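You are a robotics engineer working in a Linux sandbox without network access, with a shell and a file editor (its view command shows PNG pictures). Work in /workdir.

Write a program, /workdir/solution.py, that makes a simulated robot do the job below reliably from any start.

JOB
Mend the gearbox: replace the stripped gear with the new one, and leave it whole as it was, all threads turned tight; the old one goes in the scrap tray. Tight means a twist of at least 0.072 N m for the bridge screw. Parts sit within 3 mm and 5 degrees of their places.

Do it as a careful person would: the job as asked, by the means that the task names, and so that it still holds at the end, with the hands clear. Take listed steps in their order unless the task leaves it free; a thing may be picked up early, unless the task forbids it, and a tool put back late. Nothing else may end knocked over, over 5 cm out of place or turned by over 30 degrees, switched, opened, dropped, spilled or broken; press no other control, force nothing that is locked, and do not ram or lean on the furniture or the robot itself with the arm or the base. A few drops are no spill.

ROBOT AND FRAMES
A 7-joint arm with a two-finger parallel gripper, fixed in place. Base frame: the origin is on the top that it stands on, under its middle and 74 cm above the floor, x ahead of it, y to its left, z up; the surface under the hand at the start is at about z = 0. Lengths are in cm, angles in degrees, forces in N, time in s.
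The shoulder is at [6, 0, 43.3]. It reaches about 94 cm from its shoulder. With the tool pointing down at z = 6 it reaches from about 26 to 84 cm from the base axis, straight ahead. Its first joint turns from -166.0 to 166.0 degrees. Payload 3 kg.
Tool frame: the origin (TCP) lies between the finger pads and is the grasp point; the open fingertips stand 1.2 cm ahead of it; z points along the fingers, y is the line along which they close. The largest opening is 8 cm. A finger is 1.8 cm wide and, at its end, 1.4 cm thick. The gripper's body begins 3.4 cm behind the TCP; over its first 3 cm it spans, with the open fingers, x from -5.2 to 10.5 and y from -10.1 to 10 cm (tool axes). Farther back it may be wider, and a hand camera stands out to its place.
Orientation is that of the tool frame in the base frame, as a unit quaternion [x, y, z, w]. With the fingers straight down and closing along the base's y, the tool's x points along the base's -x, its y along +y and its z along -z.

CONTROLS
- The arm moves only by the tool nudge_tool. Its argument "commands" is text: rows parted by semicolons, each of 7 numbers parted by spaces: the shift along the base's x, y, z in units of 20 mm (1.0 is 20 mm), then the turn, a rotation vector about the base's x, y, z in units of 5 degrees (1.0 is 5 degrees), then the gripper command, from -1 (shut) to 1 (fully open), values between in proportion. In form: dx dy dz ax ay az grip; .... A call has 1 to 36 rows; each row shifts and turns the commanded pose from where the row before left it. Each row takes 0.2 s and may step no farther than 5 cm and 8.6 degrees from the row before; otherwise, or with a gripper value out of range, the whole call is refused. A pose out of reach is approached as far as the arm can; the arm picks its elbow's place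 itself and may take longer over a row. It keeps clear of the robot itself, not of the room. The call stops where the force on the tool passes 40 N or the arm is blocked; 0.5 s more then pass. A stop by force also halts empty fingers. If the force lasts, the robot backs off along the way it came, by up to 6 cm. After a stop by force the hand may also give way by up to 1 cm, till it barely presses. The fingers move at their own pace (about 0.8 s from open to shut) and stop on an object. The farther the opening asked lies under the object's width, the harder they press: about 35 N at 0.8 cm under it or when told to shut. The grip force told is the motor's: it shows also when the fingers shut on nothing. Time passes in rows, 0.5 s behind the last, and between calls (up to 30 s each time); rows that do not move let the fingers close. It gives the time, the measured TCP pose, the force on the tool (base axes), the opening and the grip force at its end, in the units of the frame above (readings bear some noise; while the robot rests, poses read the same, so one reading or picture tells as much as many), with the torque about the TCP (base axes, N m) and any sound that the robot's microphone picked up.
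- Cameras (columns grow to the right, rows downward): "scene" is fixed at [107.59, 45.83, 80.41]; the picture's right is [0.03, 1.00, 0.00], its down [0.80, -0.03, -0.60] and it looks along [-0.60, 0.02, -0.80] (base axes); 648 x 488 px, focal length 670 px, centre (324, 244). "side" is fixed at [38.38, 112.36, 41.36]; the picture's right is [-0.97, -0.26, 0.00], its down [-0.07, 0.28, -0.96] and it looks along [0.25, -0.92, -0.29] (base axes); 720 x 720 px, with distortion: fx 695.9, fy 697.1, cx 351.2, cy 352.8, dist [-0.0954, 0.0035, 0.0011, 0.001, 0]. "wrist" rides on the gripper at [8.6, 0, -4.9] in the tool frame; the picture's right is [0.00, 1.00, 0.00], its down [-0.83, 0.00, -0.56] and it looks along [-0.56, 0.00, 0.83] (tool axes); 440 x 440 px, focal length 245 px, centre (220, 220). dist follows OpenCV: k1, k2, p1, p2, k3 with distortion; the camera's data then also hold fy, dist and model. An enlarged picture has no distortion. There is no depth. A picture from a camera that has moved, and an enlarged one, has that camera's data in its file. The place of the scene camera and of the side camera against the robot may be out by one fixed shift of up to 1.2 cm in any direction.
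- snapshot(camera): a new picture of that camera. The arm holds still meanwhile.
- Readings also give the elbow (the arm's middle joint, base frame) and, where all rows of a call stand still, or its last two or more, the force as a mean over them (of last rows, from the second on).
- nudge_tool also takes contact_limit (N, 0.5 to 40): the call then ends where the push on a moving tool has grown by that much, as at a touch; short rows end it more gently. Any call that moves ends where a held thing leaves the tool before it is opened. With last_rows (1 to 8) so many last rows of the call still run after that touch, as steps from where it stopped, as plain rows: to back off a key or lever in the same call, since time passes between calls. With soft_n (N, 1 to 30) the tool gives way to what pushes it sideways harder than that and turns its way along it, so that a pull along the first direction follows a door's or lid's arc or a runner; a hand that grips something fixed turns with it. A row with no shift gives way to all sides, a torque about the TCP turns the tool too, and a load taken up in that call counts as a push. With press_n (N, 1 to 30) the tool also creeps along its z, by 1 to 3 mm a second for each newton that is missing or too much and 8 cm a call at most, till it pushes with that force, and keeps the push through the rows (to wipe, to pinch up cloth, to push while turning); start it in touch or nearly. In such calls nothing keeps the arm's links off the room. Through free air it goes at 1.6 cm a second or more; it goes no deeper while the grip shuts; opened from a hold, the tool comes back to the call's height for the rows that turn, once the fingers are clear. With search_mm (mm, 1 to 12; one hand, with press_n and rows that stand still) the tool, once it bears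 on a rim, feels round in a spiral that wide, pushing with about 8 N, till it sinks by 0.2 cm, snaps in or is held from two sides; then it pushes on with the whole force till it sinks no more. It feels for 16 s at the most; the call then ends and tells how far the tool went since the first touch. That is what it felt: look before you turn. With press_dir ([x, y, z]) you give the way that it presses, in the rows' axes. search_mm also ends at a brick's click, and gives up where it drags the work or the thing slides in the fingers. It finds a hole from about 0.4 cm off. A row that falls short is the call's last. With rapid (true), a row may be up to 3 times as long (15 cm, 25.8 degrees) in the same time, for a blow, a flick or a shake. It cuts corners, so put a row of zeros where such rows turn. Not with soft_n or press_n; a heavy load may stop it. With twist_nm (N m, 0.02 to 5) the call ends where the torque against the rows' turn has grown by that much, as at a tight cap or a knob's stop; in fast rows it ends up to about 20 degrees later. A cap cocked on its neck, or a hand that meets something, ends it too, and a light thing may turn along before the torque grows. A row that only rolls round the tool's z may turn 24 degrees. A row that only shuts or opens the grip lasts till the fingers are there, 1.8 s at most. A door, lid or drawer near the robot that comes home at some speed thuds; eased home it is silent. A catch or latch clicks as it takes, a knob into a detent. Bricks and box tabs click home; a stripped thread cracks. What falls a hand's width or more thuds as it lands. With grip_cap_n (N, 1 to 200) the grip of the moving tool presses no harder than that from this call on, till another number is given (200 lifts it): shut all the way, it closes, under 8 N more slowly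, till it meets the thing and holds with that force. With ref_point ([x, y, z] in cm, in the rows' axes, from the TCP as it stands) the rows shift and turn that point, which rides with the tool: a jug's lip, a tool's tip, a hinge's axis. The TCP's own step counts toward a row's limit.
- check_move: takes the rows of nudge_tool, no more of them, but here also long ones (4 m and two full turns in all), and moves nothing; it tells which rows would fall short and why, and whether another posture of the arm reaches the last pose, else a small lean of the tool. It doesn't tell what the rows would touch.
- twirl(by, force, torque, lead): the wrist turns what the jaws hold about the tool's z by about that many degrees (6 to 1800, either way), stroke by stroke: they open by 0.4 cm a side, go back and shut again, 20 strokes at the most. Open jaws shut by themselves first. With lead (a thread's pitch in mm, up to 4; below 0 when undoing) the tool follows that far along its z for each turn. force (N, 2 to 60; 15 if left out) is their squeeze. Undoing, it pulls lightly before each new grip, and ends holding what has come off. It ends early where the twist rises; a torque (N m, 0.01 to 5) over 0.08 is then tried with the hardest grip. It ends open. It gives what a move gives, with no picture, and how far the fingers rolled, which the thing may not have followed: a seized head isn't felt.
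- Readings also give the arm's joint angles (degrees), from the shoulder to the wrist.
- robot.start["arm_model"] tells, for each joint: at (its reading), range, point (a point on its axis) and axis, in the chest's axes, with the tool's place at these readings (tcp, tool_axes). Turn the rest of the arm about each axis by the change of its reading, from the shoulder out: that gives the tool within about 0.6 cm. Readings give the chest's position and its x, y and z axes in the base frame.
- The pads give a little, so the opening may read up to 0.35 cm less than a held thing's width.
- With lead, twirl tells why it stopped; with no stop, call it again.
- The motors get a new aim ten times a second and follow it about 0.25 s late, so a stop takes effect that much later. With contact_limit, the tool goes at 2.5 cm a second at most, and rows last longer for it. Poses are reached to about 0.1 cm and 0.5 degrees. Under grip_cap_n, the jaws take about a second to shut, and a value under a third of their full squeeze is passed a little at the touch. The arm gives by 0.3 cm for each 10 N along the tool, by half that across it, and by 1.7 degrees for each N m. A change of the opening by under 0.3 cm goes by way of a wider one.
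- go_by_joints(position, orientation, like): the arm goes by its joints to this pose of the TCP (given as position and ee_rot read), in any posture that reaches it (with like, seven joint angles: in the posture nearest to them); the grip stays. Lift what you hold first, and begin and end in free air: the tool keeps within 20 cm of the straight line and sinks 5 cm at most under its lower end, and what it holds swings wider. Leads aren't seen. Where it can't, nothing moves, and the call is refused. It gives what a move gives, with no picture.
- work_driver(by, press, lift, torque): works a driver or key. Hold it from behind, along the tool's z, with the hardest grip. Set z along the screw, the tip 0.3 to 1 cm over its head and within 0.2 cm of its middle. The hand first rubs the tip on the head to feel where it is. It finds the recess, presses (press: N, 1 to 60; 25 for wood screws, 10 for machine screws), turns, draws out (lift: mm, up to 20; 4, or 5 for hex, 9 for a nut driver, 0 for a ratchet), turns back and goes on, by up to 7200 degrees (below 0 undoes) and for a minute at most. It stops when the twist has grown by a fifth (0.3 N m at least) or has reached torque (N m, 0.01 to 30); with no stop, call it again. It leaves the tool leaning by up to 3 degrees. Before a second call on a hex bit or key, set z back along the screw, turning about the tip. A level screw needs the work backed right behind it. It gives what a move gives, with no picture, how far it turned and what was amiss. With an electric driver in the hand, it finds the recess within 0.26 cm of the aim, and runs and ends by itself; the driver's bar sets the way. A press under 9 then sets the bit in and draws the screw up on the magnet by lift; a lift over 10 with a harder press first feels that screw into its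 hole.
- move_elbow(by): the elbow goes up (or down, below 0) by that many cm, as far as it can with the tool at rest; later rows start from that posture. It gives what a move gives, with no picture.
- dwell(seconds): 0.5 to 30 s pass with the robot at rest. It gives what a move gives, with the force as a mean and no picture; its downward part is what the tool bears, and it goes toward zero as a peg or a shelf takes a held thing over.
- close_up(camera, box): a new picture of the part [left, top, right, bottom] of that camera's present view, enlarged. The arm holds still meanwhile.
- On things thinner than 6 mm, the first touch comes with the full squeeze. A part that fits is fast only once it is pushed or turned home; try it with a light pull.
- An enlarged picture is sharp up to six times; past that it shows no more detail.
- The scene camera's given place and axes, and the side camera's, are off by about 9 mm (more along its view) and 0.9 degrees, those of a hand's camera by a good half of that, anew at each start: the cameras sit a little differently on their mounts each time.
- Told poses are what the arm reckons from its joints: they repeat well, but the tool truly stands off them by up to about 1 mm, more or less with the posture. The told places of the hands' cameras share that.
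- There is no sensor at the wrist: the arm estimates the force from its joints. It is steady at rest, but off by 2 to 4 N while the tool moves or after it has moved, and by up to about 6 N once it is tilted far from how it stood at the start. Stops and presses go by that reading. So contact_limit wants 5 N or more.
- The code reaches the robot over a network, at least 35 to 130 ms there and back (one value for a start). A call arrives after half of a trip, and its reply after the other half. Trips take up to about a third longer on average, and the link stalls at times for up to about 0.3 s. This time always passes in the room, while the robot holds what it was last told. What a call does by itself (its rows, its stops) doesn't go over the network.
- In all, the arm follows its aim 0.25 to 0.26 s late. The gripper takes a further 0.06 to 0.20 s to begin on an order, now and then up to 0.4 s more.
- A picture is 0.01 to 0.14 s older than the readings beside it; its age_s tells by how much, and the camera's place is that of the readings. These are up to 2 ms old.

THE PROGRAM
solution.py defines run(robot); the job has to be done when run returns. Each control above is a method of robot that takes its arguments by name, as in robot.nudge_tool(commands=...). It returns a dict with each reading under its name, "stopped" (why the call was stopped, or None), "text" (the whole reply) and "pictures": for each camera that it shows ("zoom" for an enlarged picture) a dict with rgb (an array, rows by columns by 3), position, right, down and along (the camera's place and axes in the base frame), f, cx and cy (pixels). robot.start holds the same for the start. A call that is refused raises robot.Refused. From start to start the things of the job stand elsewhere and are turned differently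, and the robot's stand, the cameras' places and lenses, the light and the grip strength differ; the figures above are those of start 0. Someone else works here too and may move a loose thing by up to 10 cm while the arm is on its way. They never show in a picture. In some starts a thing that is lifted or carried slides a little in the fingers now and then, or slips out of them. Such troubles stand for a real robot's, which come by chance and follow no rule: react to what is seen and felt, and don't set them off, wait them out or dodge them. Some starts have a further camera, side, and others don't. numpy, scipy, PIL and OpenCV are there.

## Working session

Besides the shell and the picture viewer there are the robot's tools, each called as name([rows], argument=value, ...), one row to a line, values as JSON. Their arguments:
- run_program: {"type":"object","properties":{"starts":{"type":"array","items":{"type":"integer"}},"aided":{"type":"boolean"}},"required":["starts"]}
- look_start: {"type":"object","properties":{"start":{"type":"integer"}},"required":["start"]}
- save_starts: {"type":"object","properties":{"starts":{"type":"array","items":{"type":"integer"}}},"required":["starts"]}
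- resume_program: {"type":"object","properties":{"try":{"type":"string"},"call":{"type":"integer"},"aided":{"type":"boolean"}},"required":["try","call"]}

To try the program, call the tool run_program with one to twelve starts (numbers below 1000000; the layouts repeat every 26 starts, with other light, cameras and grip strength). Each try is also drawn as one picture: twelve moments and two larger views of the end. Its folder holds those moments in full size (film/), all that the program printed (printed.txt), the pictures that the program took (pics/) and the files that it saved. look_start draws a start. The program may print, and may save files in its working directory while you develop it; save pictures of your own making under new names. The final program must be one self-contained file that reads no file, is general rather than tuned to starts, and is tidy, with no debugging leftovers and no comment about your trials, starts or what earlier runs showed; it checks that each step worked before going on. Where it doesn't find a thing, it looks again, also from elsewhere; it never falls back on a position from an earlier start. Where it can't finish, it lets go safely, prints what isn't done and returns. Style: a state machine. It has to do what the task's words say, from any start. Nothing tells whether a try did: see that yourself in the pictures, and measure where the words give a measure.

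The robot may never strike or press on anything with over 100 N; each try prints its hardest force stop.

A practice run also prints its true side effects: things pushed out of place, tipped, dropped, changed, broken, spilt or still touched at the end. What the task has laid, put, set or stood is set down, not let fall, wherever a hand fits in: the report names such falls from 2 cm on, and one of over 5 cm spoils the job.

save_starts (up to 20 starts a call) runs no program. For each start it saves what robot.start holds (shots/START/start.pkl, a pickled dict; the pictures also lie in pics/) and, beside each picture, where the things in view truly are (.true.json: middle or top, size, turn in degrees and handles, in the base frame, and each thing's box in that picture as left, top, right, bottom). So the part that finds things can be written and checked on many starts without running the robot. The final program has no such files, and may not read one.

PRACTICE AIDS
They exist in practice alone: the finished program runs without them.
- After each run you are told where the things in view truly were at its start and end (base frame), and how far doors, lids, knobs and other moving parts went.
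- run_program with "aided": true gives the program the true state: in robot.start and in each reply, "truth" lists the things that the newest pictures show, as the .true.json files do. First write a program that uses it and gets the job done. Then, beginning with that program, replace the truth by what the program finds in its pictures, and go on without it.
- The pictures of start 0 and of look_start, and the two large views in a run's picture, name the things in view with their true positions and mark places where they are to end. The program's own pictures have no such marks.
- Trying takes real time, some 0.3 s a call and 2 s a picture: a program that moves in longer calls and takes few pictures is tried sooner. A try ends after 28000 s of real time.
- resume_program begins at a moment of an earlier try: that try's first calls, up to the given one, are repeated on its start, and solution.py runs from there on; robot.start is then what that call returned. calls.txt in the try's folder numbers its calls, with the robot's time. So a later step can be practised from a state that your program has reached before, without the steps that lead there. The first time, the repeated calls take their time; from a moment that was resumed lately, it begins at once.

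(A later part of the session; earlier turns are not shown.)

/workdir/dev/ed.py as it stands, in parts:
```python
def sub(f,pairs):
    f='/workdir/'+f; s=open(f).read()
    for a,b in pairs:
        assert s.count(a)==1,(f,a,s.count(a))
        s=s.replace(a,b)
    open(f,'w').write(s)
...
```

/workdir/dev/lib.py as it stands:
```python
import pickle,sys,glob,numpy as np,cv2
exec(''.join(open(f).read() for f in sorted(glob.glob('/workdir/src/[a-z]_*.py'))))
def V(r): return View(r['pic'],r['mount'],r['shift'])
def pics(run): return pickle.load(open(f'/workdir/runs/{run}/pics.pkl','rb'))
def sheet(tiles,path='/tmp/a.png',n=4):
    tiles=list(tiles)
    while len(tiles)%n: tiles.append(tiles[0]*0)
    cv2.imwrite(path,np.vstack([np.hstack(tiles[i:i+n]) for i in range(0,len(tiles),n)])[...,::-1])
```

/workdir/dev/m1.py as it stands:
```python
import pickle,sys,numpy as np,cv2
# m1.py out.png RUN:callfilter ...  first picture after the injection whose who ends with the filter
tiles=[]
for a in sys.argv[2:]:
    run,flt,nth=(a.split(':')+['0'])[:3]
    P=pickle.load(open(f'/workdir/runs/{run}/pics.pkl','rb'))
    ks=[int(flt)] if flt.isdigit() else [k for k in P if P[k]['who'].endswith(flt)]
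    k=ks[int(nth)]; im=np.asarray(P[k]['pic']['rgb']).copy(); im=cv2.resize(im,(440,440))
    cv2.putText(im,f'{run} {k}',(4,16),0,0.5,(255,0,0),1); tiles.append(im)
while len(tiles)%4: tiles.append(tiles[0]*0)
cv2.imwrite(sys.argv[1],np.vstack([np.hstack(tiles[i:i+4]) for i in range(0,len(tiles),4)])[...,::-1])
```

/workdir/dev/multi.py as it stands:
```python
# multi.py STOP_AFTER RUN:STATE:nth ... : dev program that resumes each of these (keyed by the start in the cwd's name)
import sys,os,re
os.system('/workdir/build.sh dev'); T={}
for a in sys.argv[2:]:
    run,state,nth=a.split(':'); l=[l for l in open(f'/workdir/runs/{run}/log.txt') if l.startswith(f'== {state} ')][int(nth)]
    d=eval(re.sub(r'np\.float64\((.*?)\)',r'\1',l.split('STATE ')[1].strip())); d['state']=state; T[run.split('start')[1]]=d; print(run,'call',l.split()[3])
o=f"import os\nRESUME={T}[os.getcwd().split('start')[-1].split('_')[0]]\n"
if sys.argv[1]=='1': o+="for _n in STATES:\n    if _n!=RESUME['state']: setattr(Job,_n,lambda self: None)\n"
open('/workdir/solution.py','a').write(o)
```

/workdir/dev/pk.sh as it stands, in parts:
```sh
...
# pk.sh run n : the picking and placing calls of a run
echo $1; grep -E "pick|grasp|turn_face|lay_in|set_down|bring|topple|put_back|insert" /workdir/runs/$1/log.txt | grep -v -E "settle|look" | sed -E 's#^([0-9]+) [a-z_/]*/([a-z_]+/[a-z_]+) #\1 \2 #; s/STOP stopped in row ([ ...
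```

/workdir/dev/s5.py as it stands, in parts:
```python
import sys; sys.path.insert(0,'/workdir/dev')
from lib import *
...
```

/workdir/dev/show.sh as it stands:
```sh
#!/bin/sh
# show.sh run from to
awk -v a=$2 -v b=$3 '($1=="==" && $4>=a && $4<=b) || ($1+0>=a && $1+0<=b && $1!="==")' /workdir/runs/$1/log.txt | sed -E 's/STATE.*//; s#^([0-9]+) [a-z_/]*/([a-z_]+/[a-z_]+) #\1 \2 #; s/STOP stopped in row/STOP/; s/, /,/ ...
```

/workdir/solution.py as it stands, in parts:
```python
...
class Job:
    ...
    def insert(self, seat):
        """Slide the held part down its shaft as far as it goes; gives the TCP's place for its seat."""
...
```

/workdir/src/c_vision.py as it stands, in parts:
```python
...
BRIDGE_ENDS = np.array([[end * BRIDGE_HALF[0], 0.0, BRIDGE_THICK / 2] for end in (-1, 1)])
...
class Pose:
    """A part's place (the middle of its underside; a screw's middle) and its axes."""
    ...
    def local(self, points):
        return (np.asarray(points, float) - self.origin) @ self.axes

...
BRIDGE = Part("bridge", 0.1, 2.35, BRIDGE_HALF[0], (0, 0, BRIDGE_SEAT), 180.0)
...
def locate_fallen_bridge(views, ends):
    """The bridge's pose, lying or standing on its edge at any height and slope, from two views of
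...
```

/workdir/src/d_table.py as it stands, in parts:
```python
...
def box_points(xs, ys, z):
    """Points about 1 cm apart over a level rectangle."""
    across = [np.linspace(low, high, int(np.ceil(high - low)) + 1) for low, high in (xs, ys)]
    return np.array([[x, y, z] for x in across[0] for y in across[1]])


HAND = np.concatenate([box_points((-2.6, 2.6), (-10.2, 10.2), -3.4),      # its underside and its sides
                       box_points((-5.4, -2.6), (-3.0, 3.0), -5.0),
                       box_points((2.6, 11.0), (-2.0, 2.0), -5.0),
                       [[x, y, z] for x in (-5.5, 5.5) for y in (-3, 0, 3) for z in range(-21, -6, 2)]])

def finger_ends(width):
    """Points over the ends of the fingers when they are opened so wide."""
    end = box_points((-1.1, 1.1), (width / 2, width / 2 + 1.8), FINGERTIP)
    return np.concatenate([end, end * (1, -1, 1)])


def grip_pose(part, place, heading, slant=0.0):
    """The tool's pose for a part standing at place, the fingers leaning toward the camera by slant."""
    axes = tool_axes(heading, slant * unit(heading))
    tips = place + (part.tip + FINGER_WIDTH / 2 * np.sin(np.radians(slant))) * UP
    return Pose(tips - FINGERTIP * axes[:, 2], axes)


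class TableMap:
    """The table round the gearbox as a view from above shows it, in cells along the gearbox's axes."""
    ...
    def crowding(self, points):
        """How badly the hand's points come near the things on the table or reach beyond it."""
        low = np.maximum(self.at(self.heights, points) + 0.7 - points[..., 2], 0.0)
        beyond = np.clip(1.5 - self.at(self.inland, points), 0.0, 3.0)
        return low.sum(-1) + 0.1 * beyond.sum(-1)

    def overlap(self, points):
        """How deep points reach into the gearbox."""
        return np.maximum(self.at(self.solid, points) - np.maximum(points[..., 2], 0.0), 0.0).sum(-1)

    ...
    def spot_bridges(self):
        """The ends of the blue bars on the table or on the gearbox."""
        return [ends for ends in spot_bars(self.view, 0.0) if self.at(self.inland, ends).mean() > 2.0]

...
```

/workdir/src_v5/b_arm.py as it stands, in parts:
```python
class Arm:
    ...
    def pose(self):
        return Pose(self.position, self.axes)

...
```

```bash
cd /workdir; for r in 070_start241 071_start243; do echo "## $r"; grep -E "put_back|pick|grasp|bring|set_down|fetch|STOP|\|bridge|\|leaf" runs/$r/log.txt | grep -v -E "close_up|settle|swing|put_back/lower t[^|]*$|screw_in/put_back t[^|]*$" | sed -E 's#^([0-9]+) [a-z_/]*/([a-z_]+/[a-z_]+) #\1 \2 #; s/STOP stopped in row ([0-9]+): [^|]*/STOP /; s/, /,/g; s/ t[0-9]+ p/ p/; s/ e[0-9]+ j[-0-9,]+//' | cut -c1-180 | head -64; done
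```

```text
## 070_start241
4 survey/overlook p[-7.9,0.03,34.02] h-45 o8.01 F[-2,2,-2]
14 pick/travel p[-25.07,2.29,4.48] h158 o2.31 F[0,1,-1]
17 pick/lower p[-24.96,2.28,1.25] h158 o2.31 F[-1,2,0]
18 pick/grasp p[-24.95,2.29,1.24] h158 o0.78 F[-1,2,-1] |screw0 [-25.1,2.3,0.4] y-69 t77
19 pick_loose/pick p[-24.95,2.27,1.85] h158 o0.78 F[-1,2,-2] |screw0 [-25.1,2.3,1.0] y-69 t77
20 bring/travel p[-24.02,11.44,3.34] h-105 o0.78 F[-1,0,-2] |screw0 [-24.1,11.4,2.5] y28 t77
21 set_down/lower p[-23.98,11.51,1.22] h-105 o0.78 F[-1,2,0] |screw0 [-24.0,11.4,0.3] y27 t77
22 set_down/release p[-23.98,11.51,1.22] h-105 o1.98 F[-1,2,-1] |screw0 [-24.0,11.4,0.3] y28 t77
23 survey/overlook p[-23.99,11.52,33.96] h-105 o8.01 F[-1,0,-2]
34 pick/travel p[-23.97,11.38,4.33] h-104 o2.4 F[-2,2,-1] |screw0 [-18.4,9.0,0.4] y145 t78
35 pick/lower p[-23.98,11.37,1.29] h-104 o2.4 F[-2,2,-1] |screw0 [-15.2,7.8,0.3] y153 t77
36 pick/grasp p[-23.98,11.36,1.29] h-104 o0.0 F[-1,2,-1]
37 pick/grasp p[-23.98,11.36,1.29] h-104 o2.4 F[-1,2,-1]
42 survey/overlook p[-8.03,0.04,34.03] h-45 o8.01 F[-1,2,-2]
54 pick/travel p[-15.06,7.84,4.27] h-76 o2.4 F[-1,2,-2]
55 pick/lower p[-15.03,7.83,1.27] h-76 o2.4 F[-1,1,-1]
56 pick/grasp p[-15.03,7.83,1.27] h-76 o0.78 F[-1,1,-2] |screw0 [-15.2,7.8,0.4] y156 t78
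57 pick_loose/pick p[-15.02,7.88,1.87] h-76 o0.78 F[0,0,-2] |screw0 [-15.1,7.9,1.0] y156 t78
58 bring/travel p[-25.21,9.74,3.45] h-92 o0.78 F[-1,2,-1] |screw0 [-25.3,9.7,2.5] y139 t77
60 set_down/lower p[-25.18,9.72,1.25] h-92 o0.78 F[-1,2,1] |screw0 [-25.3,9.7,0.4] y139 t78
61 set_down/release p[-25.18,9.75,1.22] h-93 o1.98 F[-1,2,0] |screw0 [-25.3,9.7,0.3] y138 t77
62 survey/overlook p[-25.19,9.84,33.9] h-93 o7.95 F[0,1,-2]
74 pick/travel p[-25.09,9.8,4.25] h-95 o2.37 F[0,2,-2]
76 pick/lower p[-25.23,9.78,1.25] h-95 o2.37 F[-2,1,-1]
77 pick/grasp p[-25.23,9.77,1.26] h-95 o0.78 F[-2,1,-1] |screw0 [-25.3,9.7,0.4] y138 t78
78 pick_loose/pick p[-25.24,9.78,1.86] h-95 o0.78 F[-1,1,-2] |screw0 [-25.3,9.7,1.0] y138 t78
79 bring/travel p[-20.46,6.5,3.34] h-31 o0.78 F[-1,2,-1] |screw0 [-20.6,6.5,2.5] y-159 t78
80 set_down/lower p[-20.5,6.45,1.26] h-31 o0.78 F[-1,2,0] |screw0 [-20.6,6.4,0.4] y-159 t78
81 set_down/release p[-20.5,6.45,1.26] h-31 o1.98 F[-1,2,-1] |screw0 [-20.6,6.4,0.3] y-160 t77
82 survey/overlook p[-20.47,6.53,34.1] h-31 o7.98 F[-1,2,-2]
93 pick/travel p[-19.67,6.56,4.52] h-28 o2.4 F[-1,0,0]
94 pick/lower p[-19.96,6.58,1.94] h-29 o2.4 F[-1,-4,9] |bridge [-0.4,0.5,10.0] y137 t33
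95 pick/grasp p[-19.81,6.63,2.31] h-28 o0.0 F[-1,-3,6] |bridge [0.2,1.0,8.6] y140 t27 |screw0 [-20.6,6.4,0.4] y-131 t86
96 pick/grasp p[-19.82,6.64,2.31] h-29 o2.4 F[-1,2,-1] |bridge [0.4,3.7,5.2] y134 t61 |screw0 [-20.6,6.5,0.3] y-162 t77
101 survey/overlook p[-7.93,0.06,33.96] h-45 o8.01 F[-1,1,-3]
110 pick/travel p[-20.58,6.46,4.27] h150 o2.37 F[-2,1,-1]
111 pick/lower p[-20.56,6.44,1.29] h150 o2.37 F[-1,1,-1]
112 pick/grasp p[-20.56,6.44,1.29] h150 o0.78 F[-1,1,-1] |screw0 [-20.6,6.5,0.4] y-160 t78
113 pick_loose/pick p[-20.51,6.45,1.92] h150 o0.78 F[-2,2,-3] |screw0 [-20.6,6.5,1.0] y-160 t78
114 bring/travel p[-28.7,10.27,3.43] h150 o0.78 F[-2,1,0] |screw0 [-28.8,10.3,2.5] y-161 t78
115 set_down/lower p[-28.71,10.28,1.28] h150 o0.78 F[-2,1,0] |screw0 [-28.8,10.3,0.3] y-161 t78
116 set_down/release p[-28.71,10.29,1.28] h150 o1.98 F[-1,2,-2] |screw0 [-28.8,10.3,0.3] y-162 t77
117 survey/overlook p[-28.67,10.34,33.94] h150 o7.95 F[0,3,-2]
129 pick/travel p[-28.01,10.44,4.44] h-32 o2.37 F[-1,2,-2] |leaflet [-0.8,29.5,13.3] y135 t0
132 pick/lower p[-27.89,10.49,1.63] h-32 o2.37 F[-2,2,-1] |leaflet [-0.8,30.4,13.3] y133 t0
133 pick/grasp p[-27.89,10.49,1.63] h-32 o0.78 F[-2,3,-1] |screw0 [-28.8,10.3,0.4] y-161 t79
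134 pick_loose/pick p[-27.9,10.5,2.31] h-32 o0.78 F[-1,2,-1] |screw0 [-28.8,10.3,1.1] y-161 t78
135 bring/travel p[-8.95,0.45,11.77] h-63 o0.78 F[-2,1,-2] |screw0 [-8.0,0.1,10.7] y131 t2
137 screw_in/put_back p[-8.13,0.46,10.43] h-63 o0.78 F[-1,1,-1] |screw0 [-7.2,0.1,9.4] y131 t2
138 put_back/lower p[-8.15,0.43,9.67] h-63 o0.78 F[-3,1,-1] |screw0 [-7.2,0.1,8.6] y131 t2
139 screw_in/put_back p[-8.99,0.46,9.94] h-63 o0.78 F[-4,1,-2] |screw0 [-8.1,0.1,8.9] y131 t2
140 put_back/lower p[-8.92,0.43,9.32] h-63 o0.78 F[-1,3,-1] |screw0 [-7.9,0.1,8.2] y131 t2
141 put_back/release p[-8.89,0.45,9.35] h-63 o1.59 F[-2,1,-1] |screw0 [-8.0,-0.0,8.1] y131 t0
143 touch/lower p[-7.86,0.07,10.07] h-45 o0.0 F[-2,1,0] STOP 
171 survey/overlook p[7.81,-0.05,34.02] h-45 o7.95 F[0,2,-2]
179 pick/travel p[-9.67,6.84,4.8] h-86 o2.34 F[0,2,0]
180 pick/lower p[-9.68,6.87,1.86] h-86 o2.34 F[-1,2,-1]
181 pick/grasp p[-9.68,6.87,1.86] h-86 o0.3 F[-1,2,-1] |screw0b [-9.8,6.9,0.8] y24 t180
182 pick_loose/pick p[-9.66,6.91,2.5] h-86 o0.3 F[-1,2,-2] |screw0b [-9.8,6.9,1.4] y24 t180
183 bring/travel p[-20.04,8.84,3.69] h-42 o0.3 F[0,2,0] |screw0b [-20.8,8.8,2.9] y62 t135
184 set_down/lower p[-19.99,8.78,1.61] h-42 o0.3 F[0,3,1] |screw0b [-20.8,8.7,0.9] y62 t135
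185 set_down/release p[-19.97,8.79,1.7] h-42 o1.98 F[0,2,-1] |screw0b [-19.8,8.4,0.4] y31 t77
186 survey/overlook p[-20.05,8.86,34.15] h-42 o7.98 F[-1,2,0]
197 pick/travel p[-19.63,8.4,4.25] h135 o2.43 F[-2,3,0]
## 071_start243
4 survey/overlook p[-7.92,0.08,34.0] h-45 o8.01 F[-3,1,2]
14 pick/travel p[-1.06,11.56,4.64] h-113 o2.38 F[-3,1,2] STOP 
19 survey/overlook p[-7.86,0.05,33.89] h-45 o7.99 F[-2,3,-1]
30 pick/travel p[-1.04,11.34,4.3] h-129 o2.35 F[-1,1,0]
31 pick/lower p[-1.05,11.46,1.97] h-129 o2.35 F[-4,1,2] STOP 
32 pick/grasp p[-0.94,11.27,2.17] h-129 o0.0 F[-2,1,2] |screw0b [-1.2,11.4,0.4] y16 t78
33 pick/grasp p[-0.06,11.39,2.15] h-128 o1.98 F[-15,7,7] |screw0b [-0.7,11.8,0.4] y-1 t77
38 survey/overlook p[-7.79,0.01,33.93] h-44 o8.01 F[-3,2,0]
50 pick/travel p[-0.7,11.77,4.3] h-168 o2.35 F[-2,1,2]
52 pick/lower p[-0.85,11.8,1.26] h-168 o2.35 F[-1,0,1]
53 pick/grasp p[-0.85,11.8,1.26] h-168 o1.5 F[-1,0,1] |screw0b [-0.9,11.8,0.4] y2 t81
54 pick_loose/pick p[-0.86,11.8,1.86] h-168 o1.5 F[-2,1,0] |screw0b [-0.8,11.8,1.0] y2 t81
55 bring/travel p[6.67,10.0,3.44] h-111 o1.5 F[0,1,1]
57 set_down/lower p[6.75,10.0,1.25] h-111 o1.5 F[-1,1,3] |screw1 [6.7,10.0,0.4] y59 t81
58 set_down/release p[6.76,10.01,1.25] h-111 o1.98 F[-1,1,2] |screw1 [6.7,10.0,0.4] y58 t77
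59 survey/overlook p[6.68,10.08,33.97] h-111 o8.01 F[-1,2,0]
70 pick/travel p[7.36,10.17,4.59] h-28 o2.31 F[0,0,2]
71 pick/lower p[7.36,10.15,1.6] h-28 o2.31 F[-3,0,3]
72 pick/grasp p[7.36,10.15,1.6] h-28 o0.79 F[-3,0,2] |screw1 [6.7,10.0,0.4] y58 t79
73 pick_loose/pick p[7.3,10.12,2.31] h-28 o0.79 F[-1,3,0] |screw1 [6.6,9.9,1.1] y58 t79
74 bring/travel p[-8.99,0.52,11.58] h-71 o0.79 F[-2,2,2] |screw0b [-8.1,0.0,10.6] y3 t2
77 screw_in/put_back p[-7.99,0.5,10.28] h-71 o0.79 F[-2,2,1] |screw0b [-7.1,0.0,9.3] y2 t2
78 put_back/lower p[-8.04,0.47,9.73] h-71 o0.79 F[-2,2,6] |screw0b [-7.1,0.0,8.8] y2 t2
79 screw_in/put_back p[-8.81,0.51,9.99] h-71 o0.79 F[-3,2,1] |screw0b [-7.9,0.1,9.1] y2 t2
80 put_back/lower p[-8.85,0.45,9.5] h-71 o0.79 F[-3,2,5] |bridge [-0.0,0.0,7.7] y136 t1 |screw0b [-7.9,0.0,8.5] y2 t2
81 put_back/release p[-8.86,0.44,9.52] h-71 o1.61 F[-3,3,2] |bridge [0.0,0.1,7.7] y135 t0 |screw0b [-7.9,0.1,8.1] y3 t0
83 touch/lower p[-7.87,0.0,10.09] h-45 o0.0 F[-3,0,2] STOP 
110 survey/overlook p[7.89,0.07,33.99] h-45 o7.96 F[-3,0,1]
119 pick/travel p[-12.67,2.61,4.81] h-50 o2.38 F[-4,0,2]
121 pick/lower p[-12.67,2.53,3.46] h-50 o2.38 F[-3,-1,3] STOP 
```

```bash
cd /workdir; dev/show.sh 069_start245 179 211 200 | grep -v -E "overlook|swing"; dev/show.sh 069_start251 169 200 200 | grep -v -E "overlook|swing"; python3 dev/m1.py /tmp/a.png 069_start245:overlook/look:-1 069_start245:inspect/look:-1 045_start132:overlook/look:-1 045_start133:overlook/look:-1 045_start136:overlook/look:-1 045_start139:overlook/look:-1 045_start135:overlook/look:2 045_start140:overlook/look:2
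```

```text
179 see_bridge_in_hand/look close_up
180 bring/travel t469 p[1.83,2.36,10.64] h143 e60 j14,45 o0.0 F[0,-1,-1] STOP injected: left the tool |steel [-3.8,0.0,5.8] y121 t0 |new [0.0,0.0,5.8] y140 t0 |brass [3.8,0.0,6.3] y-48 t0 |bridge [4.2
181 free_hand/release t472 p[1.83,2.36,10.63] h143 e60 j14,45 o3.6 F[0,-1,-1]
182 free_hand t474 p[1.8,2.39,13.01] h143 e61 j14,42 o4.4 F[0,-1,-2]
== fit_bridge call 182 t 473.5 
187 inspect/travel t489 p[3.13,0.75,13.95] h-143 e61 j-0,42 o7.99 F[1,0,-1]
188 inspect/look close_up
189 pick/travel t493 p[-1.77,5.98,7.37] h136 e59 j13,47 o4.0 F[1,-1,0]
190 pick/lower t495 p[-1.72,5.9,6.13] h137 e58 j12,48 o3.98 F[1,-2,3] STOP 8: the force on the tool changed by as much as was aske |new [0.0,0.0,5.8] y140 t1
191 free_hand t497 p[-1.73,5.96,12.93] h136 e63 j15,39 o4.77 F[0,-1,-1] |new [0.0,0.0,5.8] y142 t0
== fit_bridge call 191 t 497.0 
196 inspect/travel t512 p[3.18,0.64,14.03] h-143 e61 j-1,42 o7.98 F[-1,0,0]
197 inspect/look close_up
198 pick/travel t517 p[-1.7,5.89,7.49] h-44 e59 j-18,48 o3.98 F[0,0,-1]
199 travel/settle t518 p[-1.68,5.99,7.35] h-44 e59 j-18,48 o3.98 F[0,0,-1]
200 pick/lower t520 p[-1.69,5.89,6.15] h-44 e58 j-17,49 o4.0 F[1,1,1] STOP 8: the force on the tool changed by as much as was aske |steel [-3.8,0.0,5.8] y120 t0 |new [0.0,0.0,5.8] y142 t1
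201 free_hand t522 p[-1.71,5.93,12.85] h-44 e62 j-20,40 o4.82 F[0,0,-1] |steel [-3.8,0.0,5.8] y119 t0 |new [0.0,0.0,5.8] y144 t0 |brass [3.8,0.1,6.3] y-48 t0
== fit_bridge call 201 t 521.8 
206 inspect/travel t533 p[3.1,0.86,14.03] h-144 e61 j-0,42 o7.99 F[0,-1,0]
207 inspect/look close_up
208 pick/travel t537 p[-1.85,6.0,7.43] h136 e59 j13,47 o4.0 F[0,-1,0]
209 travel/settle t538 p[-1.73,5.99,7.28] h136 e59 j13,47 o4.0 F[0,-1,-1]
210 pick/lower t540 p[-1.82,5.95,6.06] h136 e58 j12,48 o3.99 F[0,-1,-2] STOP 8: the force on the tool changed by as much as was aske |steel [-3.8,0.0,5.8] y107 t0 |new [0.0,0.0,6.0] y148 t0 |brass [3.
211 free_hand t542 p[-1.78,6.03,13.06] h136 e63 j15,39 o4.79 F[0,-2,-1] |steel [-3.8,0.0,5.8] y99 t0 |new [0.0,0.0,5.8] y151 t0 |brass [3.8,0.0,6.3] y-52 t0
169 see_bridge_in_hand/look close_up
170 bring/travel t449 p[0.03,0.03,10.61] h-45 e59 j-14,47 o0.0 F[0,-2,0] STOP injected: left the tool |bridge [0.1,-0.1,7.7] y135 t0 in[-0.13,-0.08,2.91] |screw0 [-7.8,-0.0,8.1] y-151 t0 |screw1 [7.9,
171 free_hand/release t451 p[0.03,0.03,10.61] h-45 e59 j-14,47 o3.6 F[0,-2,0]
172 free_hand t453 p[0.02,0.04,13.03] h-45 e60 j-14,44 o4.4 F[1,0,0]
== fit_bridge call 172 t 452.6 
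177 inspect/travel t464 p[-0.36,-6.76,14.0] h-137 e56 j1,52 o7.99 F[-1,0,-1]
178 inspect/look close_up
179 pick/travel t468 p[0.1,0.02,11.75] h136 e59 j15,46 o4.0 F[0,-1,0]
180 travel/settle t468 p[0.08,0.04,11.72] h136 e60 j16,46 o4.0 F[0,-2,0]
181 pick/lower t471 p[0.03,0.01,8.72] h136 e58 j15,50 o4.0 F[0,0,-2]
182 pick/grasp t474 p[0.03,0.01,8.73] h136 e58 j15,50 o2.35 F[1,0,-1] |bridge [0.1,0.0,7.7] y135 t0
183 pick_loose/pick t475 p[0.03,0.01,9.24] h136 e58 j15,49 o2.35 F[1,-1,-2] STOP 4: the force on the tool changed by as much as was aske |bridge [0.1,0.0,8.2] y135 t1 in[0.05,-0.0,1.04] |screw0 [-7.9,
184 pick/lower t477 p[0.05,0.03,8.73] h136 e58 j15,50 o2.35 F[1,-1,0] |bridge [0.1,0.0,7.7] y135 t0 in[0.02,0.02,1.03] |screw0 [-7.8,-0.0,8.1] y-151 t0
185 pick/release t478 p[-0.03,0.05,8.75] h136 e58 j15,50 o3.56 F[1,-1,0] |bridge [0.0,-0.1,7.7] y135 t0 in[0.04,0.1,1.05]
186 free_hand t480 p[-0.06,0.05,12.97] h136 e60 j16,45 o4.35 F[0,2,-1]
== fit_bridge call 186 t 480.5 
191 inspect/travel t496 p[-0.52,-6.73,14.01] h-138 e56 j1,52 o7.99 F[1,0,1]
192 inspect/look close_up
193 pick/travel t500 p[0.04,0.05,11.83] h136 e60 j16,46 o4.0 F[1,0,0]
194 travel/settle t500 p[-0.11,0.12,11.83] h136 e60 j16,46 o4.0 F[1,0,-1]
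195 pick/lower t503 p[-0.09,0.04,8.82] h136 e58 j15,50 o4.0 F[1,0,-1]
196 pick/grasp t506 p[-0.09,-0.0,8.84] h136 e58 j15,50 o2.35 F[1,0,-1] |bridge [0.1,0.0,7.7] y135 t0
197 pick_loose/pick t507 p[-0.07,0.05,10.18] h136 e58 j15,48 o2.35 F[0,1,-5] |bridge [0.1,0.0,9.0] y135 t7 in[0.15,0.04,1.18] |screw0 [-7.8,-0.0,9.8] y-151 t7
198 see_bridge_in_hand/look close_up
199 bring/travel t511 p[20.24,6.98,3.45] h-173 e56 j1,52 o2.35 F[0,-1,-1] |bridge [20.4,7.2,2.3] y-173 t10 in[0.13,0.03,1.17] |screw1 [15.6,1.0,3.5] y-99 t10 |screw1b [25.4,13.2,0.9] y-119 t10
200 set_down/lower t513 p[20.27,6.99,1.45] h-173 e55 j0,54 o2.35 F[-1,-2,3] |bridge [20.4,7.2,0.3] y-173 t0 in[0.09,0.0,1.17] |screw1 [15.6,1.0,0.8] y-99 t0 |screw1b [25.5,13.4,0.8] y-116 t26
```

View /tmp/a.png

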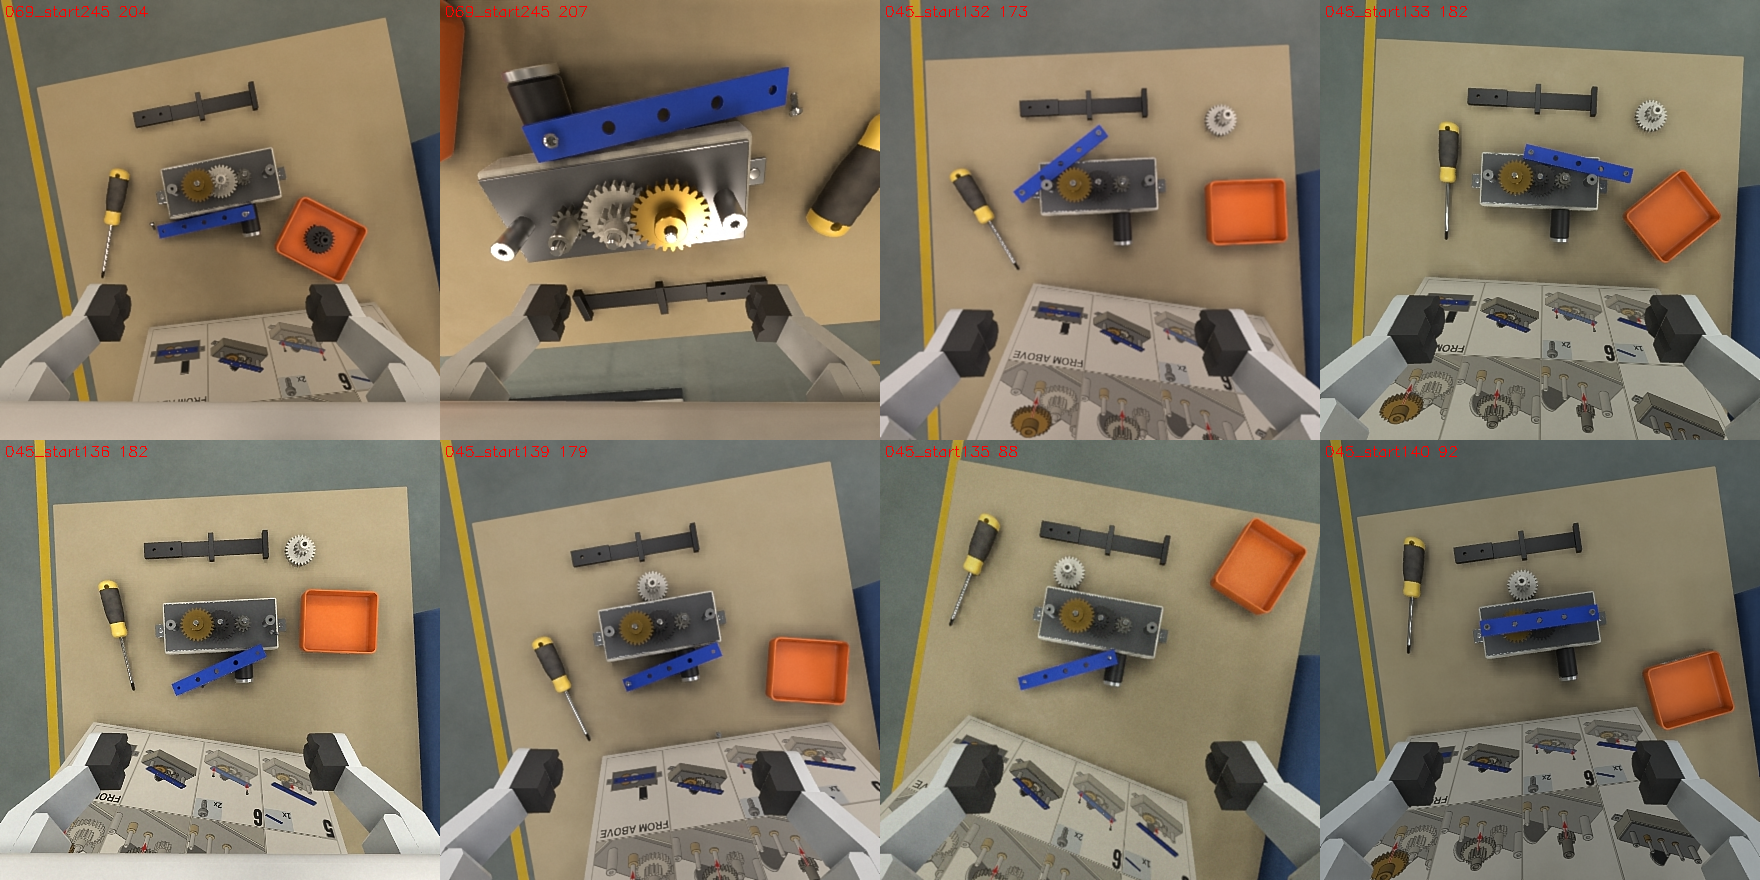

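```bash
cd /workdir; python3 - <<'E'
import sys; sys.path.insert(0,'/workdir/dev')
from ed import *
sub('src/d_table.py',[("""                       [[x, y, z] for x in (-5.5, 5.5)""","""                       box_points((-3.0, -3.0), (-10.2, 10.2), -10.0),
                       [[x, y, z] for x in (-5.5, 5.5)""")])
E
python3 dev/multi.py 1 045_start132:remove_bridge:1 045_start133:remove_bridge:1 045_start136:remove_bridge:1 045_start139:remove_bridge:1; echo "ATTEMPTS=3" >> solution.py
```

```text
1508 solution.py
045_start132 call 87
045_start133 call 88
045_start136 call 88
045_start139 call 87
```

resume_program(try="045_start132", call=87, aided=true)

```text
start 132: the program ran to its end; ended at 318 s after 25 calls; force stops 0; side effects: none; picture: runs/073_start132/film.png
truly, at the start (base frame, cm): steel pinion middle [52.9, 37.6, 5.8], turned 135.0 degrees; new gear middle [74.2, 32.3, 1.6], turned -7.0 degrees; brass gear middle [47.5, 43.0, 6.3], turned 135.0 degrees; bridge plate middle [50.2, 40.3, 7.7], turned 135.0 degrees; bridge screw middle [55.8, 34.7, 7.6], turned 135.0 degrees; bridge screw middle [44.6, 45.9, 7.6], turned 135.0 degrees; stripped gear middle [50.0, 40.1, 5.8], turned 135.0 degrees; scrap top [64.4, 18.3, 0.4], turned 135.0 degrees; cross screwdriver middle [32.7, 50.7, 1.5], turned -107.0 degrees; leaflet middle [33.5, 14.6, 13.3], turned 124.0 degrees
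truly, at the end (base frame, cm): steel pinion middle [52.9, 37.6, 5.8], turned 135.0 degrees; new gear middle [74.2, 32.3, 1.6], turned -7.0 degrees; brass gear middle [47.5, 43.0, 6.3], turned 135.0 degrees; bridge plate middle [44.8, 61.0, 0.3], turned -132.0 degrees; bridge screw middle [49.9, 67.2, 0.9], turned -28.0 degrees; bridge screw middle [36.0, 54.1, 0.4], turned 68.0 degrees; stripped gear middle [50.0, 40.1, 5.8], turned 135.0 degrees; scrap top [64.4, 18.3, 0.4], turned 135.0 degrees; cross screwdriver middle [32.7, 50.7, 1.5], turned -107.0 degrees; leaflet middle [33.5, 14.6, 13.3], turned 124.0 degrees
remove_bridge: the hand does not get where it should
t 317.9 calls 23
```

resume_program(try="045_start136", call=88, aided=true)

```text
start 136: the program ran to its end; ended at 322 s after 24 calls; force stops 0; side effects: none; picture: runs/074_start136/film.png
truly, at the start (base frame, cm): steel pinion middle [52.9, 37.6, 5.8], turned 135.0 degrees; new gear middle [70.8, 39.0, 1.6], turned 15.0 degrees; brass gear middle [47.5, 43.0, 6.3], turned 135.0 degrees; bridge plate middle [50.2, 40.3, 7.7], turned 135.0 degrees; bridge screw middle [55.8, 34.7, 7.6], turned 135.0 degrees; bridge screw middle [44.6, 45.9, 7.6], turned 135.0 degrees; stripped gear middle [50.0, 40.1, 5.8], turned 135.0 degrees; scrap top [65.1, 25.2, 0.4], turned 130.0 degrees; leaflet middle [24.9, 23.2, 13.3], turned 124.0 degrees; cross screwdriver middle [36.6, 52.7, 1.5], turned -125.0 degrees
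truly, at the end (base frame, cm): steel pinion middle [52.9, 37.6, 5.8], turned 135.0 degrees; new gear middle [70.8, 39.0, 1.6], turned 15.0 degrees; brass gear middle [47.5, 43.0, 6.3], turned 135.0 degrees; bridge plate middle [52.7, 21.1, 0.3], turned 148.0 degrees; bridge screw middle [55.4, 32.6, 4.3], turned -161.0 degrees; bridge screw middle [40.3, 35.6, 0.4], turned -57.0 degrees; stripped gear middle [50.1, 40.2, 5.8], turned 135.0 degrees; scrap top [65.1, 25.2, 0.4], turned 130.0 degrees; scrap tray middle [65.1, 25.2, 1.4], turned 130.0 degrees; leaflet middle [24.9, 23.2, 13.3], turned 124.0 degrees; cross screwdriver middle [36.6, 52.7, 1.5], turned -125.0 degrees
t 322.0 calls 22
```

resume_program(try="045_start139", call=87, aided=true)

```text
start 139: the program ran to its end; ended at 344 s after 33 calls; force stops 1, the hardest at 40 N; side effects: none; picture: runs/075_start139/film.png
truly, at the start (base frame, cm): steel pinion middle [67.0, 37.6, 5.8], turned 135.0 degrees; new gear middle [69.7, 45.6, 1.6], turned -125.0 degrees; brass gear middle [61.7, 43.0, 6.3], turned 135.0 degrees; bridge plate middle [64.3, 40.3, 7.7], turned 135.0 degrees; bridge screw middle [69.9, 34.7, 7.6], turned 135.0 degrees; bridge screw middle [58.8, 45.9, 7.6], turned 135.0 degrees; stripped gear middle [64.2, 40.1, 5.8], turned 135.0 degrees; scrap top [73.1, 14.6, 0.4], turned 121.0 degrees; leaflet middle [46.9, 13.5, 13.3], turned 134.0 degrees; cross screwdriver middle [45.4, 47.6, 1.5], turned -120.0 degrees
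truly, at the end (base frame, cm): steel pinion middle [67.0, 37.6, 5.8], turned 135.0 degrees; new gear middle [69.7, 45.6, 1.6], turned -125.0 degrees; brass gear middle [61.7, 43.0, 6.3], turned 135.0 degrees; bridge plate middle [59.4, 34.7, 2.9], turned 147.0 degrees; bridge screw middle [54.7, 20.3, 0.8], turned 69.0 degrees; bridge screw middle [53.0, 39.0, 0.7], turned 108.0 degrees; stripped gear middle [64.2, 40.2, 5.8], turned 135.0 degrees; scrap top [73.1, 14.6, 0.4], turned 121.0 degrees; cross screwdriver middle [45.4, 47.6, 1.5], turned -120.0 degrees; leaflet middle [46.9, 13.5, 13.3], turned 134.0 degrees; scrap tray middle [73.1, 14.6, 1.4], turned 121.0 degrees
remove_bridge: the fingers do not get round the bridge
remove_bridge: the fingers do not get round the bridge
remove_bridge: the fingers do not get round the bridge
Not done: scrapping the stripped gear, fitting the new gear, fitting the bridge, tightening the screws
t 343.7 calls 31
```

```bash
cd /workdir; for r in 073_start132 074_start136 075_start139; do echo "## $r"; dev/show.sh $r 0 40 230 | grep -v -E "overlook|swing|close_up" | sed -E 's/STOP ([0-9]+): [^|]*/STOP /; s/ e[0-9]+ j[-0-9,]+//'; done
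```

```text
## 073_start132
== remove_bridge call 0 t 0 
5 inspect/travel t282 p[6.74,-10.22,13.98] h-131 o8.02 F[-1,0,-1]
7 pick/travel t285 p[1.09,-7.34,8.5] h171 o3.99 F[0,0,1]
8 travel/settle t286 p[1.17,-7.26,8.36] h171 o3.99 F[1,0,1]
9 pick/lower t289 p[1.15,-7.26,5.41] h171 o3.99 F[0,1,-1]
10 pick/grasp t291 p[1.15,-7.26,5.41] h171 o2.32 F[-1,0,-1] |screw1 [12.6,0.6,4.2] y-86 t0
11 pick_loose/pick t294 p[1.09,-7.26,10.31] h171 o2.32 F[1,0,-2] |bridge [6.0,-3.8,9.2] y170 t0 in[6.0,0.07,1.11] |screw0 [-0.4,-8.5,9.1] y-121 t0 |screw1 [12.5,0.6,9.1] y-86 t0
13 bring/travel t299 p[18.64,-17.14,6.1] h-132 o2.32 F[0,0,0] REACH |bridge [18.5,-11.1,5.1] y-133 t1 in[5.97,0.12,1.14] |screw1 [18.9,-19.1,4.9] y-64 t1
14 bring/travel t301 p[18.76,-17.1,6.13] h-132 o2.32 F[0,0,-1] REACH |bridge [18.6,-11.1,5.1] y-133 t1 in[6.01,0.08,1.16] |screw1 [19.0,-19.0,4.9] y-64 t1 |screw1b [18.5,-3.3,5.2] y-27 t1
15 free_hand/lower t303 p[18.64,-16.92,5.28] h-132 o2.32 F[0,0,-1] REACH |bridge [18.5,-10.9,4.3] y-133 t1 in[6.04,0.14,1.1] |screw1 [18.8,-18.8,4.1] y-64 t1 |screw1b [18.5,-3.1,4.4] y-27 t1
16 free_hand/release t305 p[18.64,-16.92,5.29] h-132 o3.5 F[0,-1,0] |bridge [18.5,-10.9,0.3] y-132 t0 in[5.89,0.09,5.11] |screw1 [19.2,-18.9,0.9] y-28 t67 |screw1b [19.9,0.2,0.4] y68 t77
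17 free_hand t307 p[18.61,-16.87,12.88] h-133 o4.29 F[0,0,0]
== remove_bridge call 17 t 307.2 
22 inspect/travel t318 p[17.29,-5.31,14.04] h58 o8.02 F[-1,1,-1]
== remove_brass_gear call 23 t 317.9 
## 074_start136
== remove_bridge call 0 t 0 
5 inspect/travel t283 p[0.39,2.43,13.99] h-137 o8.01 F[0,0,2]
7 pick/travel t286 p[-4.52,5.78,8.01] h157 o3.99 F[-1,0,2]
8 pick/lower t290 p[-4.49,5.74,5.24] h157 o3.96 F[-4,-1,7]
9 pick/grasp t292 p[-4.53,5.79,5.31] h157 o2.34 F[-1,-1,2] |bridge [1.1,8.0,2.6] y157 t166
10 pick_loose/pick t296 p[-4.67,5.92,11.94] h157 o2.34 F[0,0,1] |bridge [1.0,8.2,9.2] y157 t166 in[6.06,-0.02,2.76]
12 bring/travel t300 p[-21.84,10.55,3.57] h148 o2.34 F[0,-1,1] |bridge [-15.5,11.9,2.3] y148 t178 in[6.02,-0.0,2.74]
13 travel/settle t301 p[-21.59,10.46,3.66] h148 o2.34 F[0,-1,1] |bridge [-15.3,11.9,2.4] y148 t178 in[5.98,-0.02,2.73]
14 set_down/lower t304 p[-21.68,10.44,1.48] h148 o2.34 F[0,1,2] |bridge [-15.3,11.9,0.3] y148 t179 in[6.07,-0.03,2.72]
15 set_down/release t306 p[-21.68,10.44,1.48] h148 o3.54 F[-1,-1,3] |bridge [-15.3,11.9,0.3] y148 t180 in[6.07,-0.03,2.72]
20 inspect/travel t321 p[-17.28,6.67,13.91] h-156 o8.01 F[0,0,0]
21 travel/settle t322 p[-17.4,6.6,14.06] h-156 o8.01 F[-1,-1,1]
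== remove_brass_gear call 22 t 322.0 
## 075_start139
== remove_bridge call 0 t 0 
5 inspect/travel t285 p[-2.27,2.09,14.07] h-148 o8.0 F[0,2,1]
6 travel/settle t286 p[-2.13,2.11,14.07] h-148 o8.0 F[0,2,1]
7 travel/settle t286 p[-2.23,2.1,13.98] h-147 o8.0 F[0,1,1]
9 pick/travel t290 p[5.14,8.5,5.17] h147 o4.0 F[-1,-1,2]
10 pick/lower t292 p[5.11,8.52,3.95] h147 o4.0 F[-1,0,1] STOP 
11 free_hand t294 p[5.13,8.59,13.0] h147 o4.8 F[0,-1,-1]
== remove_bridge call 11 t 294.4 
16 inspect/travel t310 p[-2.29,2.17,13.95] h-147 o8.0 F[0,-1,0]
18 pick/travel t314 p[5.08,8.6,5.2] h147 o4.0 F[-1,1,2]
19 pick/lower t316 p[5.09,8.49,3.83] h147 o4.0 F[0,0,1] STOP 
20 free_hand t318 p[5.07,8.57,12.87] h147 o4.8 F[0,0,0]
== remove_bridge call 20 t 318.2 
25 inspect/travel t334 p[-2.27,2.14,13.9] h-147 o8.0 F[-2,-1,1]
26 travel/settle t334 p[-2.25,2.11,14.11] h-147 o8.0 F[-2,-1,1]
27 travel/settle t335 p[-2.27,2.12,13.92] h-148 o8.0 F[-2,-2,1]
29 pick/travel t339 p[5.07,8.61,5.18] h147 o4.0 F[-1,0,0]
30 pick/lower t341 p[5.05,8.55,3.88] h147 o4.0 F[1,2,-1] STOP 
31 free_hand t344 p[5.06,8.64,12.93] h147 o4.8 F[-1,1,0]
```

```bash
cd /workdir; cat > dev/b1.py <<'E'
import sys; sys.path.insert(0,'/workdir/dev')
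from lib import *
import types
for run in ['075_start139','074_start136','073_start132','069_start245']:
    P=pics(run); ks=[k for k in P if P[k]['who'].endswith('inspect/look')]; k=ks[-1] if '245' in run else ks[0]
    r=P[k]; s=P[max(j for j in P if j<k and P[j]['who'].endswith('overlook/look'))]; G=Pose(*r['gearbox']); m=TableMap(V(s),G)
    ends=m.spot_bridges()[0]; pose=locate_fallen_bridge([m.view,V(r)],ends)
    T=[t for t in r['truth'] if t['name']=='bridge plate'][0]
    print(run,np.round(G.local(pose(BRIDGE_ENDS)),1).tolist(),round(pose.tilt),'true',np.round(G.local(T['centre']),1),T['tilt'])
    for x in np.arange(-8,8.1,2):
        o=''
        for h in (pose.yaw,pose.yaw+180):
            tool=grip_pose(BRIDGE,pose([x,0,0]),h); o+=f"  h{h:.0f} crowd {m.crowding(tool(HAND)):.1f} over {m.overlap(tool(finger_ends(3.95))):.1f} tipz {tool.origin[2]-1.23:.1f}"
        print(x,np.round(G.local(tool.origin)[:2],1),o)
E
python3 dev/b1.py
```

```text
075_start139 [[-8.8, 5.6, 5.5], [8.0, 9.2, 0.3]] 17 true [-0.5  7.5  2.9] 17
-8.0 [-8.   5.8]   h147 crowd 640.3 over 1.1 tipz 5.0  h327 crowd 622.6 over 1.1 tipz 5.0
-6.0 [-6.1  6.2]   h147 crowd 1016.2 over 6.8 tipz 4.4  h327 crowd 1110.2 over 6.8 tipz 4.4
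-4.0 [-4.2  6.6]   h147 crowd 1375.5 over 8.4 tipz 3.8  h327 crowd 1512.0 over 8.4 tipz 3.8
-2.0 [-2.4  7. ]   h147 crowd 1646.3 over 12.7 tipz 3.3  h327 crowd 1664.0 over 12.7 tipz 3.3
0.0 [-0.5  7.4]   h147 crowd 1703.4 over 9.7 tipz 2.7  h327 crowd 1595.8 over 9.7 tipz 2.7
2.0 [1.4 7.8]   h147 crowd 1525.3 over 8.0 tipz 2.1  h327 crowd 1386.7 over 8.0 tipz 2.1
4.0 [3.2 8.2]   h147 crowd 1126.0 over 6.7 tipz 1.5  h327 crowd 1109.3 over 6.7 tipz 1.5
6.0 [5.1 8.6]   h147 crowd 677.2 over 0.6 tipz 0.9  h327 crowd 828.1 over 0.6 tipz 0.9
8.0 [7. 9.]   h147 crowd 284.0 over 0.0 tipz 0.4  h327 crowd 550.6 over 0.0 tipz 0.4
074_start136 [[-7.1, 4.7, 4.8], [9.1, 11.1, 0.3]] 14 true [1.  8.  2.6] 165
-8.0 [-6.3  5. ]   h157 crowd 0.0 over 16.6 tipz 4.3  h337 crowd 0.0 over 16.6 tipz 4.3
-6.0 [-4.4  5.7]   h157 crowd 14.6 over 15.5 tipz 3.8  h337 crowd 14.6 over 15.5 tipz 3.8
-4.0 [-2.6  6.4]   h157 crowd 28.6 over 18.1 tipz 3.3  h337 crowd 28.6 over 18.1 tipz 3.3
-2.0 [-0.8  7.2]   h157 crowd 45.3 over 11.3 tipz 2.8  h337 crowd 45.3 over 11.3 tipz 2.8
0.0 [1.  7.9]   h157 crowd 59.0 over 5.2 tipz 2.4  h337 crowd 59.3 over 5.2 tipz 2.4
2.0 [2.8 8.6]   h157 crowd 69.1 over 0.0 tipz 1.9  h337 crowd 69.1 over 0.0 tipz 1.9
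4.0 [4.6 9.3]   h157 crowd 61.9 over 0.0 tipz 1.4  h337 crowd 62.0 over 0.0 tipz 1.4
6.0 [ 6.4 10. ]   h157 crowd 40.7 over 0.0 tipz 0.9  h337 crowd 41.0 over 0.0 tipz 0.9
8.0 [ 8.2 10.7]   h157 crowd 21.2 over 0.0 tipz 0.4  h337 crowd 21.8 over 0.0 tipz 0.4
073_start132 [[-1.3, -9.0, 4.4], [13.4, 1.4, 4.1]] 1 true [ 6.1 -3.8  4.3] 0
-8.0 [-0.5 -8.4]   h171 crowd 1.2 over 0.0 tipz 4.2  h351 crowd 1.2 over 0.0 tipz 4.2
-6.0 [ 1.1 -7.3]   h171 crowd 2.8 over 0.0 tipz 4.2  h351 crowd 2.8 over 0.0 tipz 4.2
-4.0 [ 2.7 -6.1]   h171 crowd 4.8 over 3.3 tipz 4.1  h351 crowd 4.8 over 3.3 tipz 4.1
-2.0 [ 4.4 -5. ]   h171 crowd 6.6 over 15.5 tipz 4.1  h351 crowd 6.6 over 15.5 tipz 4.1
0.0 [ 6.  -3.8]   h171 crowd 7.9 over 32.4 tipz 4.0  h351 crowd 7.9 over 32.4 tipz 4.0
2.0 [ 7.6 -2.7]   h171 crowd 9.4 over 46.0 tipz 4.0  h351 crowd 9.4 over 46.0 tipz 4.0
4.0 [ 9.3 -1.5]   h171 crowd 8.3 over 33.2 tipz 4.0  h351 crowd 8.3 over 33.2 tipz 4.0
6.0 [10.9 -0.4]   h171 crowd 5.3 over 5.7 tipz 3.9  h351 crowd 5.3 over 5.7 tipz 3.9
8.0 [12.5  0.8]   h171 crowd 1.2 over 0.4 tipz 3.9  h351 crowd 1.2 over 0.4 tipz 3.9
069_start245 [[-4.6, 5.9, 3.9], [13.0, 6.3, 0.3]] 12 true [4.2 6.2 2.1] 12
-8.0 [-3.7  6. ]   h136 crowd 20.7 over 21.7 tipz 3.5  h316 crowd 20.7 over 21.7 tipz 3.5
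-6.0 [-1.7  6. ]   h136 crowd 31.9 over 25.3 tipz 3.1  h316 crowd 31.9 over 25.3 tipz 3.1
-4.0 [0.2 6. ]   h136 crowd 43.3 over 24.5 tipz 2.7  h316 crowd 43.3 over 24.5 tipz 2.7
-2.0 [2.2 6.1]   h136 crowd 57.5 over 29.3 tipz 2.3  h316 crowd 57.5 over 29.3 tipz 2.3
0.0 [4.1 6.1]   h136 crowd 79.0 over 34.1 tipz 1.9  h316 crowd 79.0 over 34.1 tipz 1.9
2.0 [6.1 6.2]   h136 crowd 99.3 over 36.6 tipz 1.5  h316 crowd 99.3 over 36.6 tipz 1.5
4.0 [8.  6.2]   h136 crowd 99.7 over 35.7 tipz 1.1  h316 crowd 99.7 over 35.7 tipz 1.1
6.0 [10.   6.2]   h136 crowd 60.5 over 20.2 tipz 0.7  h316 crowd 60.5 over 20.2 tipz 0.7
8.0 [12.   6.3]   h136 crowd 19.6 over 0.0 tipz 0.3  h316 crowd 19.3 over 0.0 tipz 0.3
```

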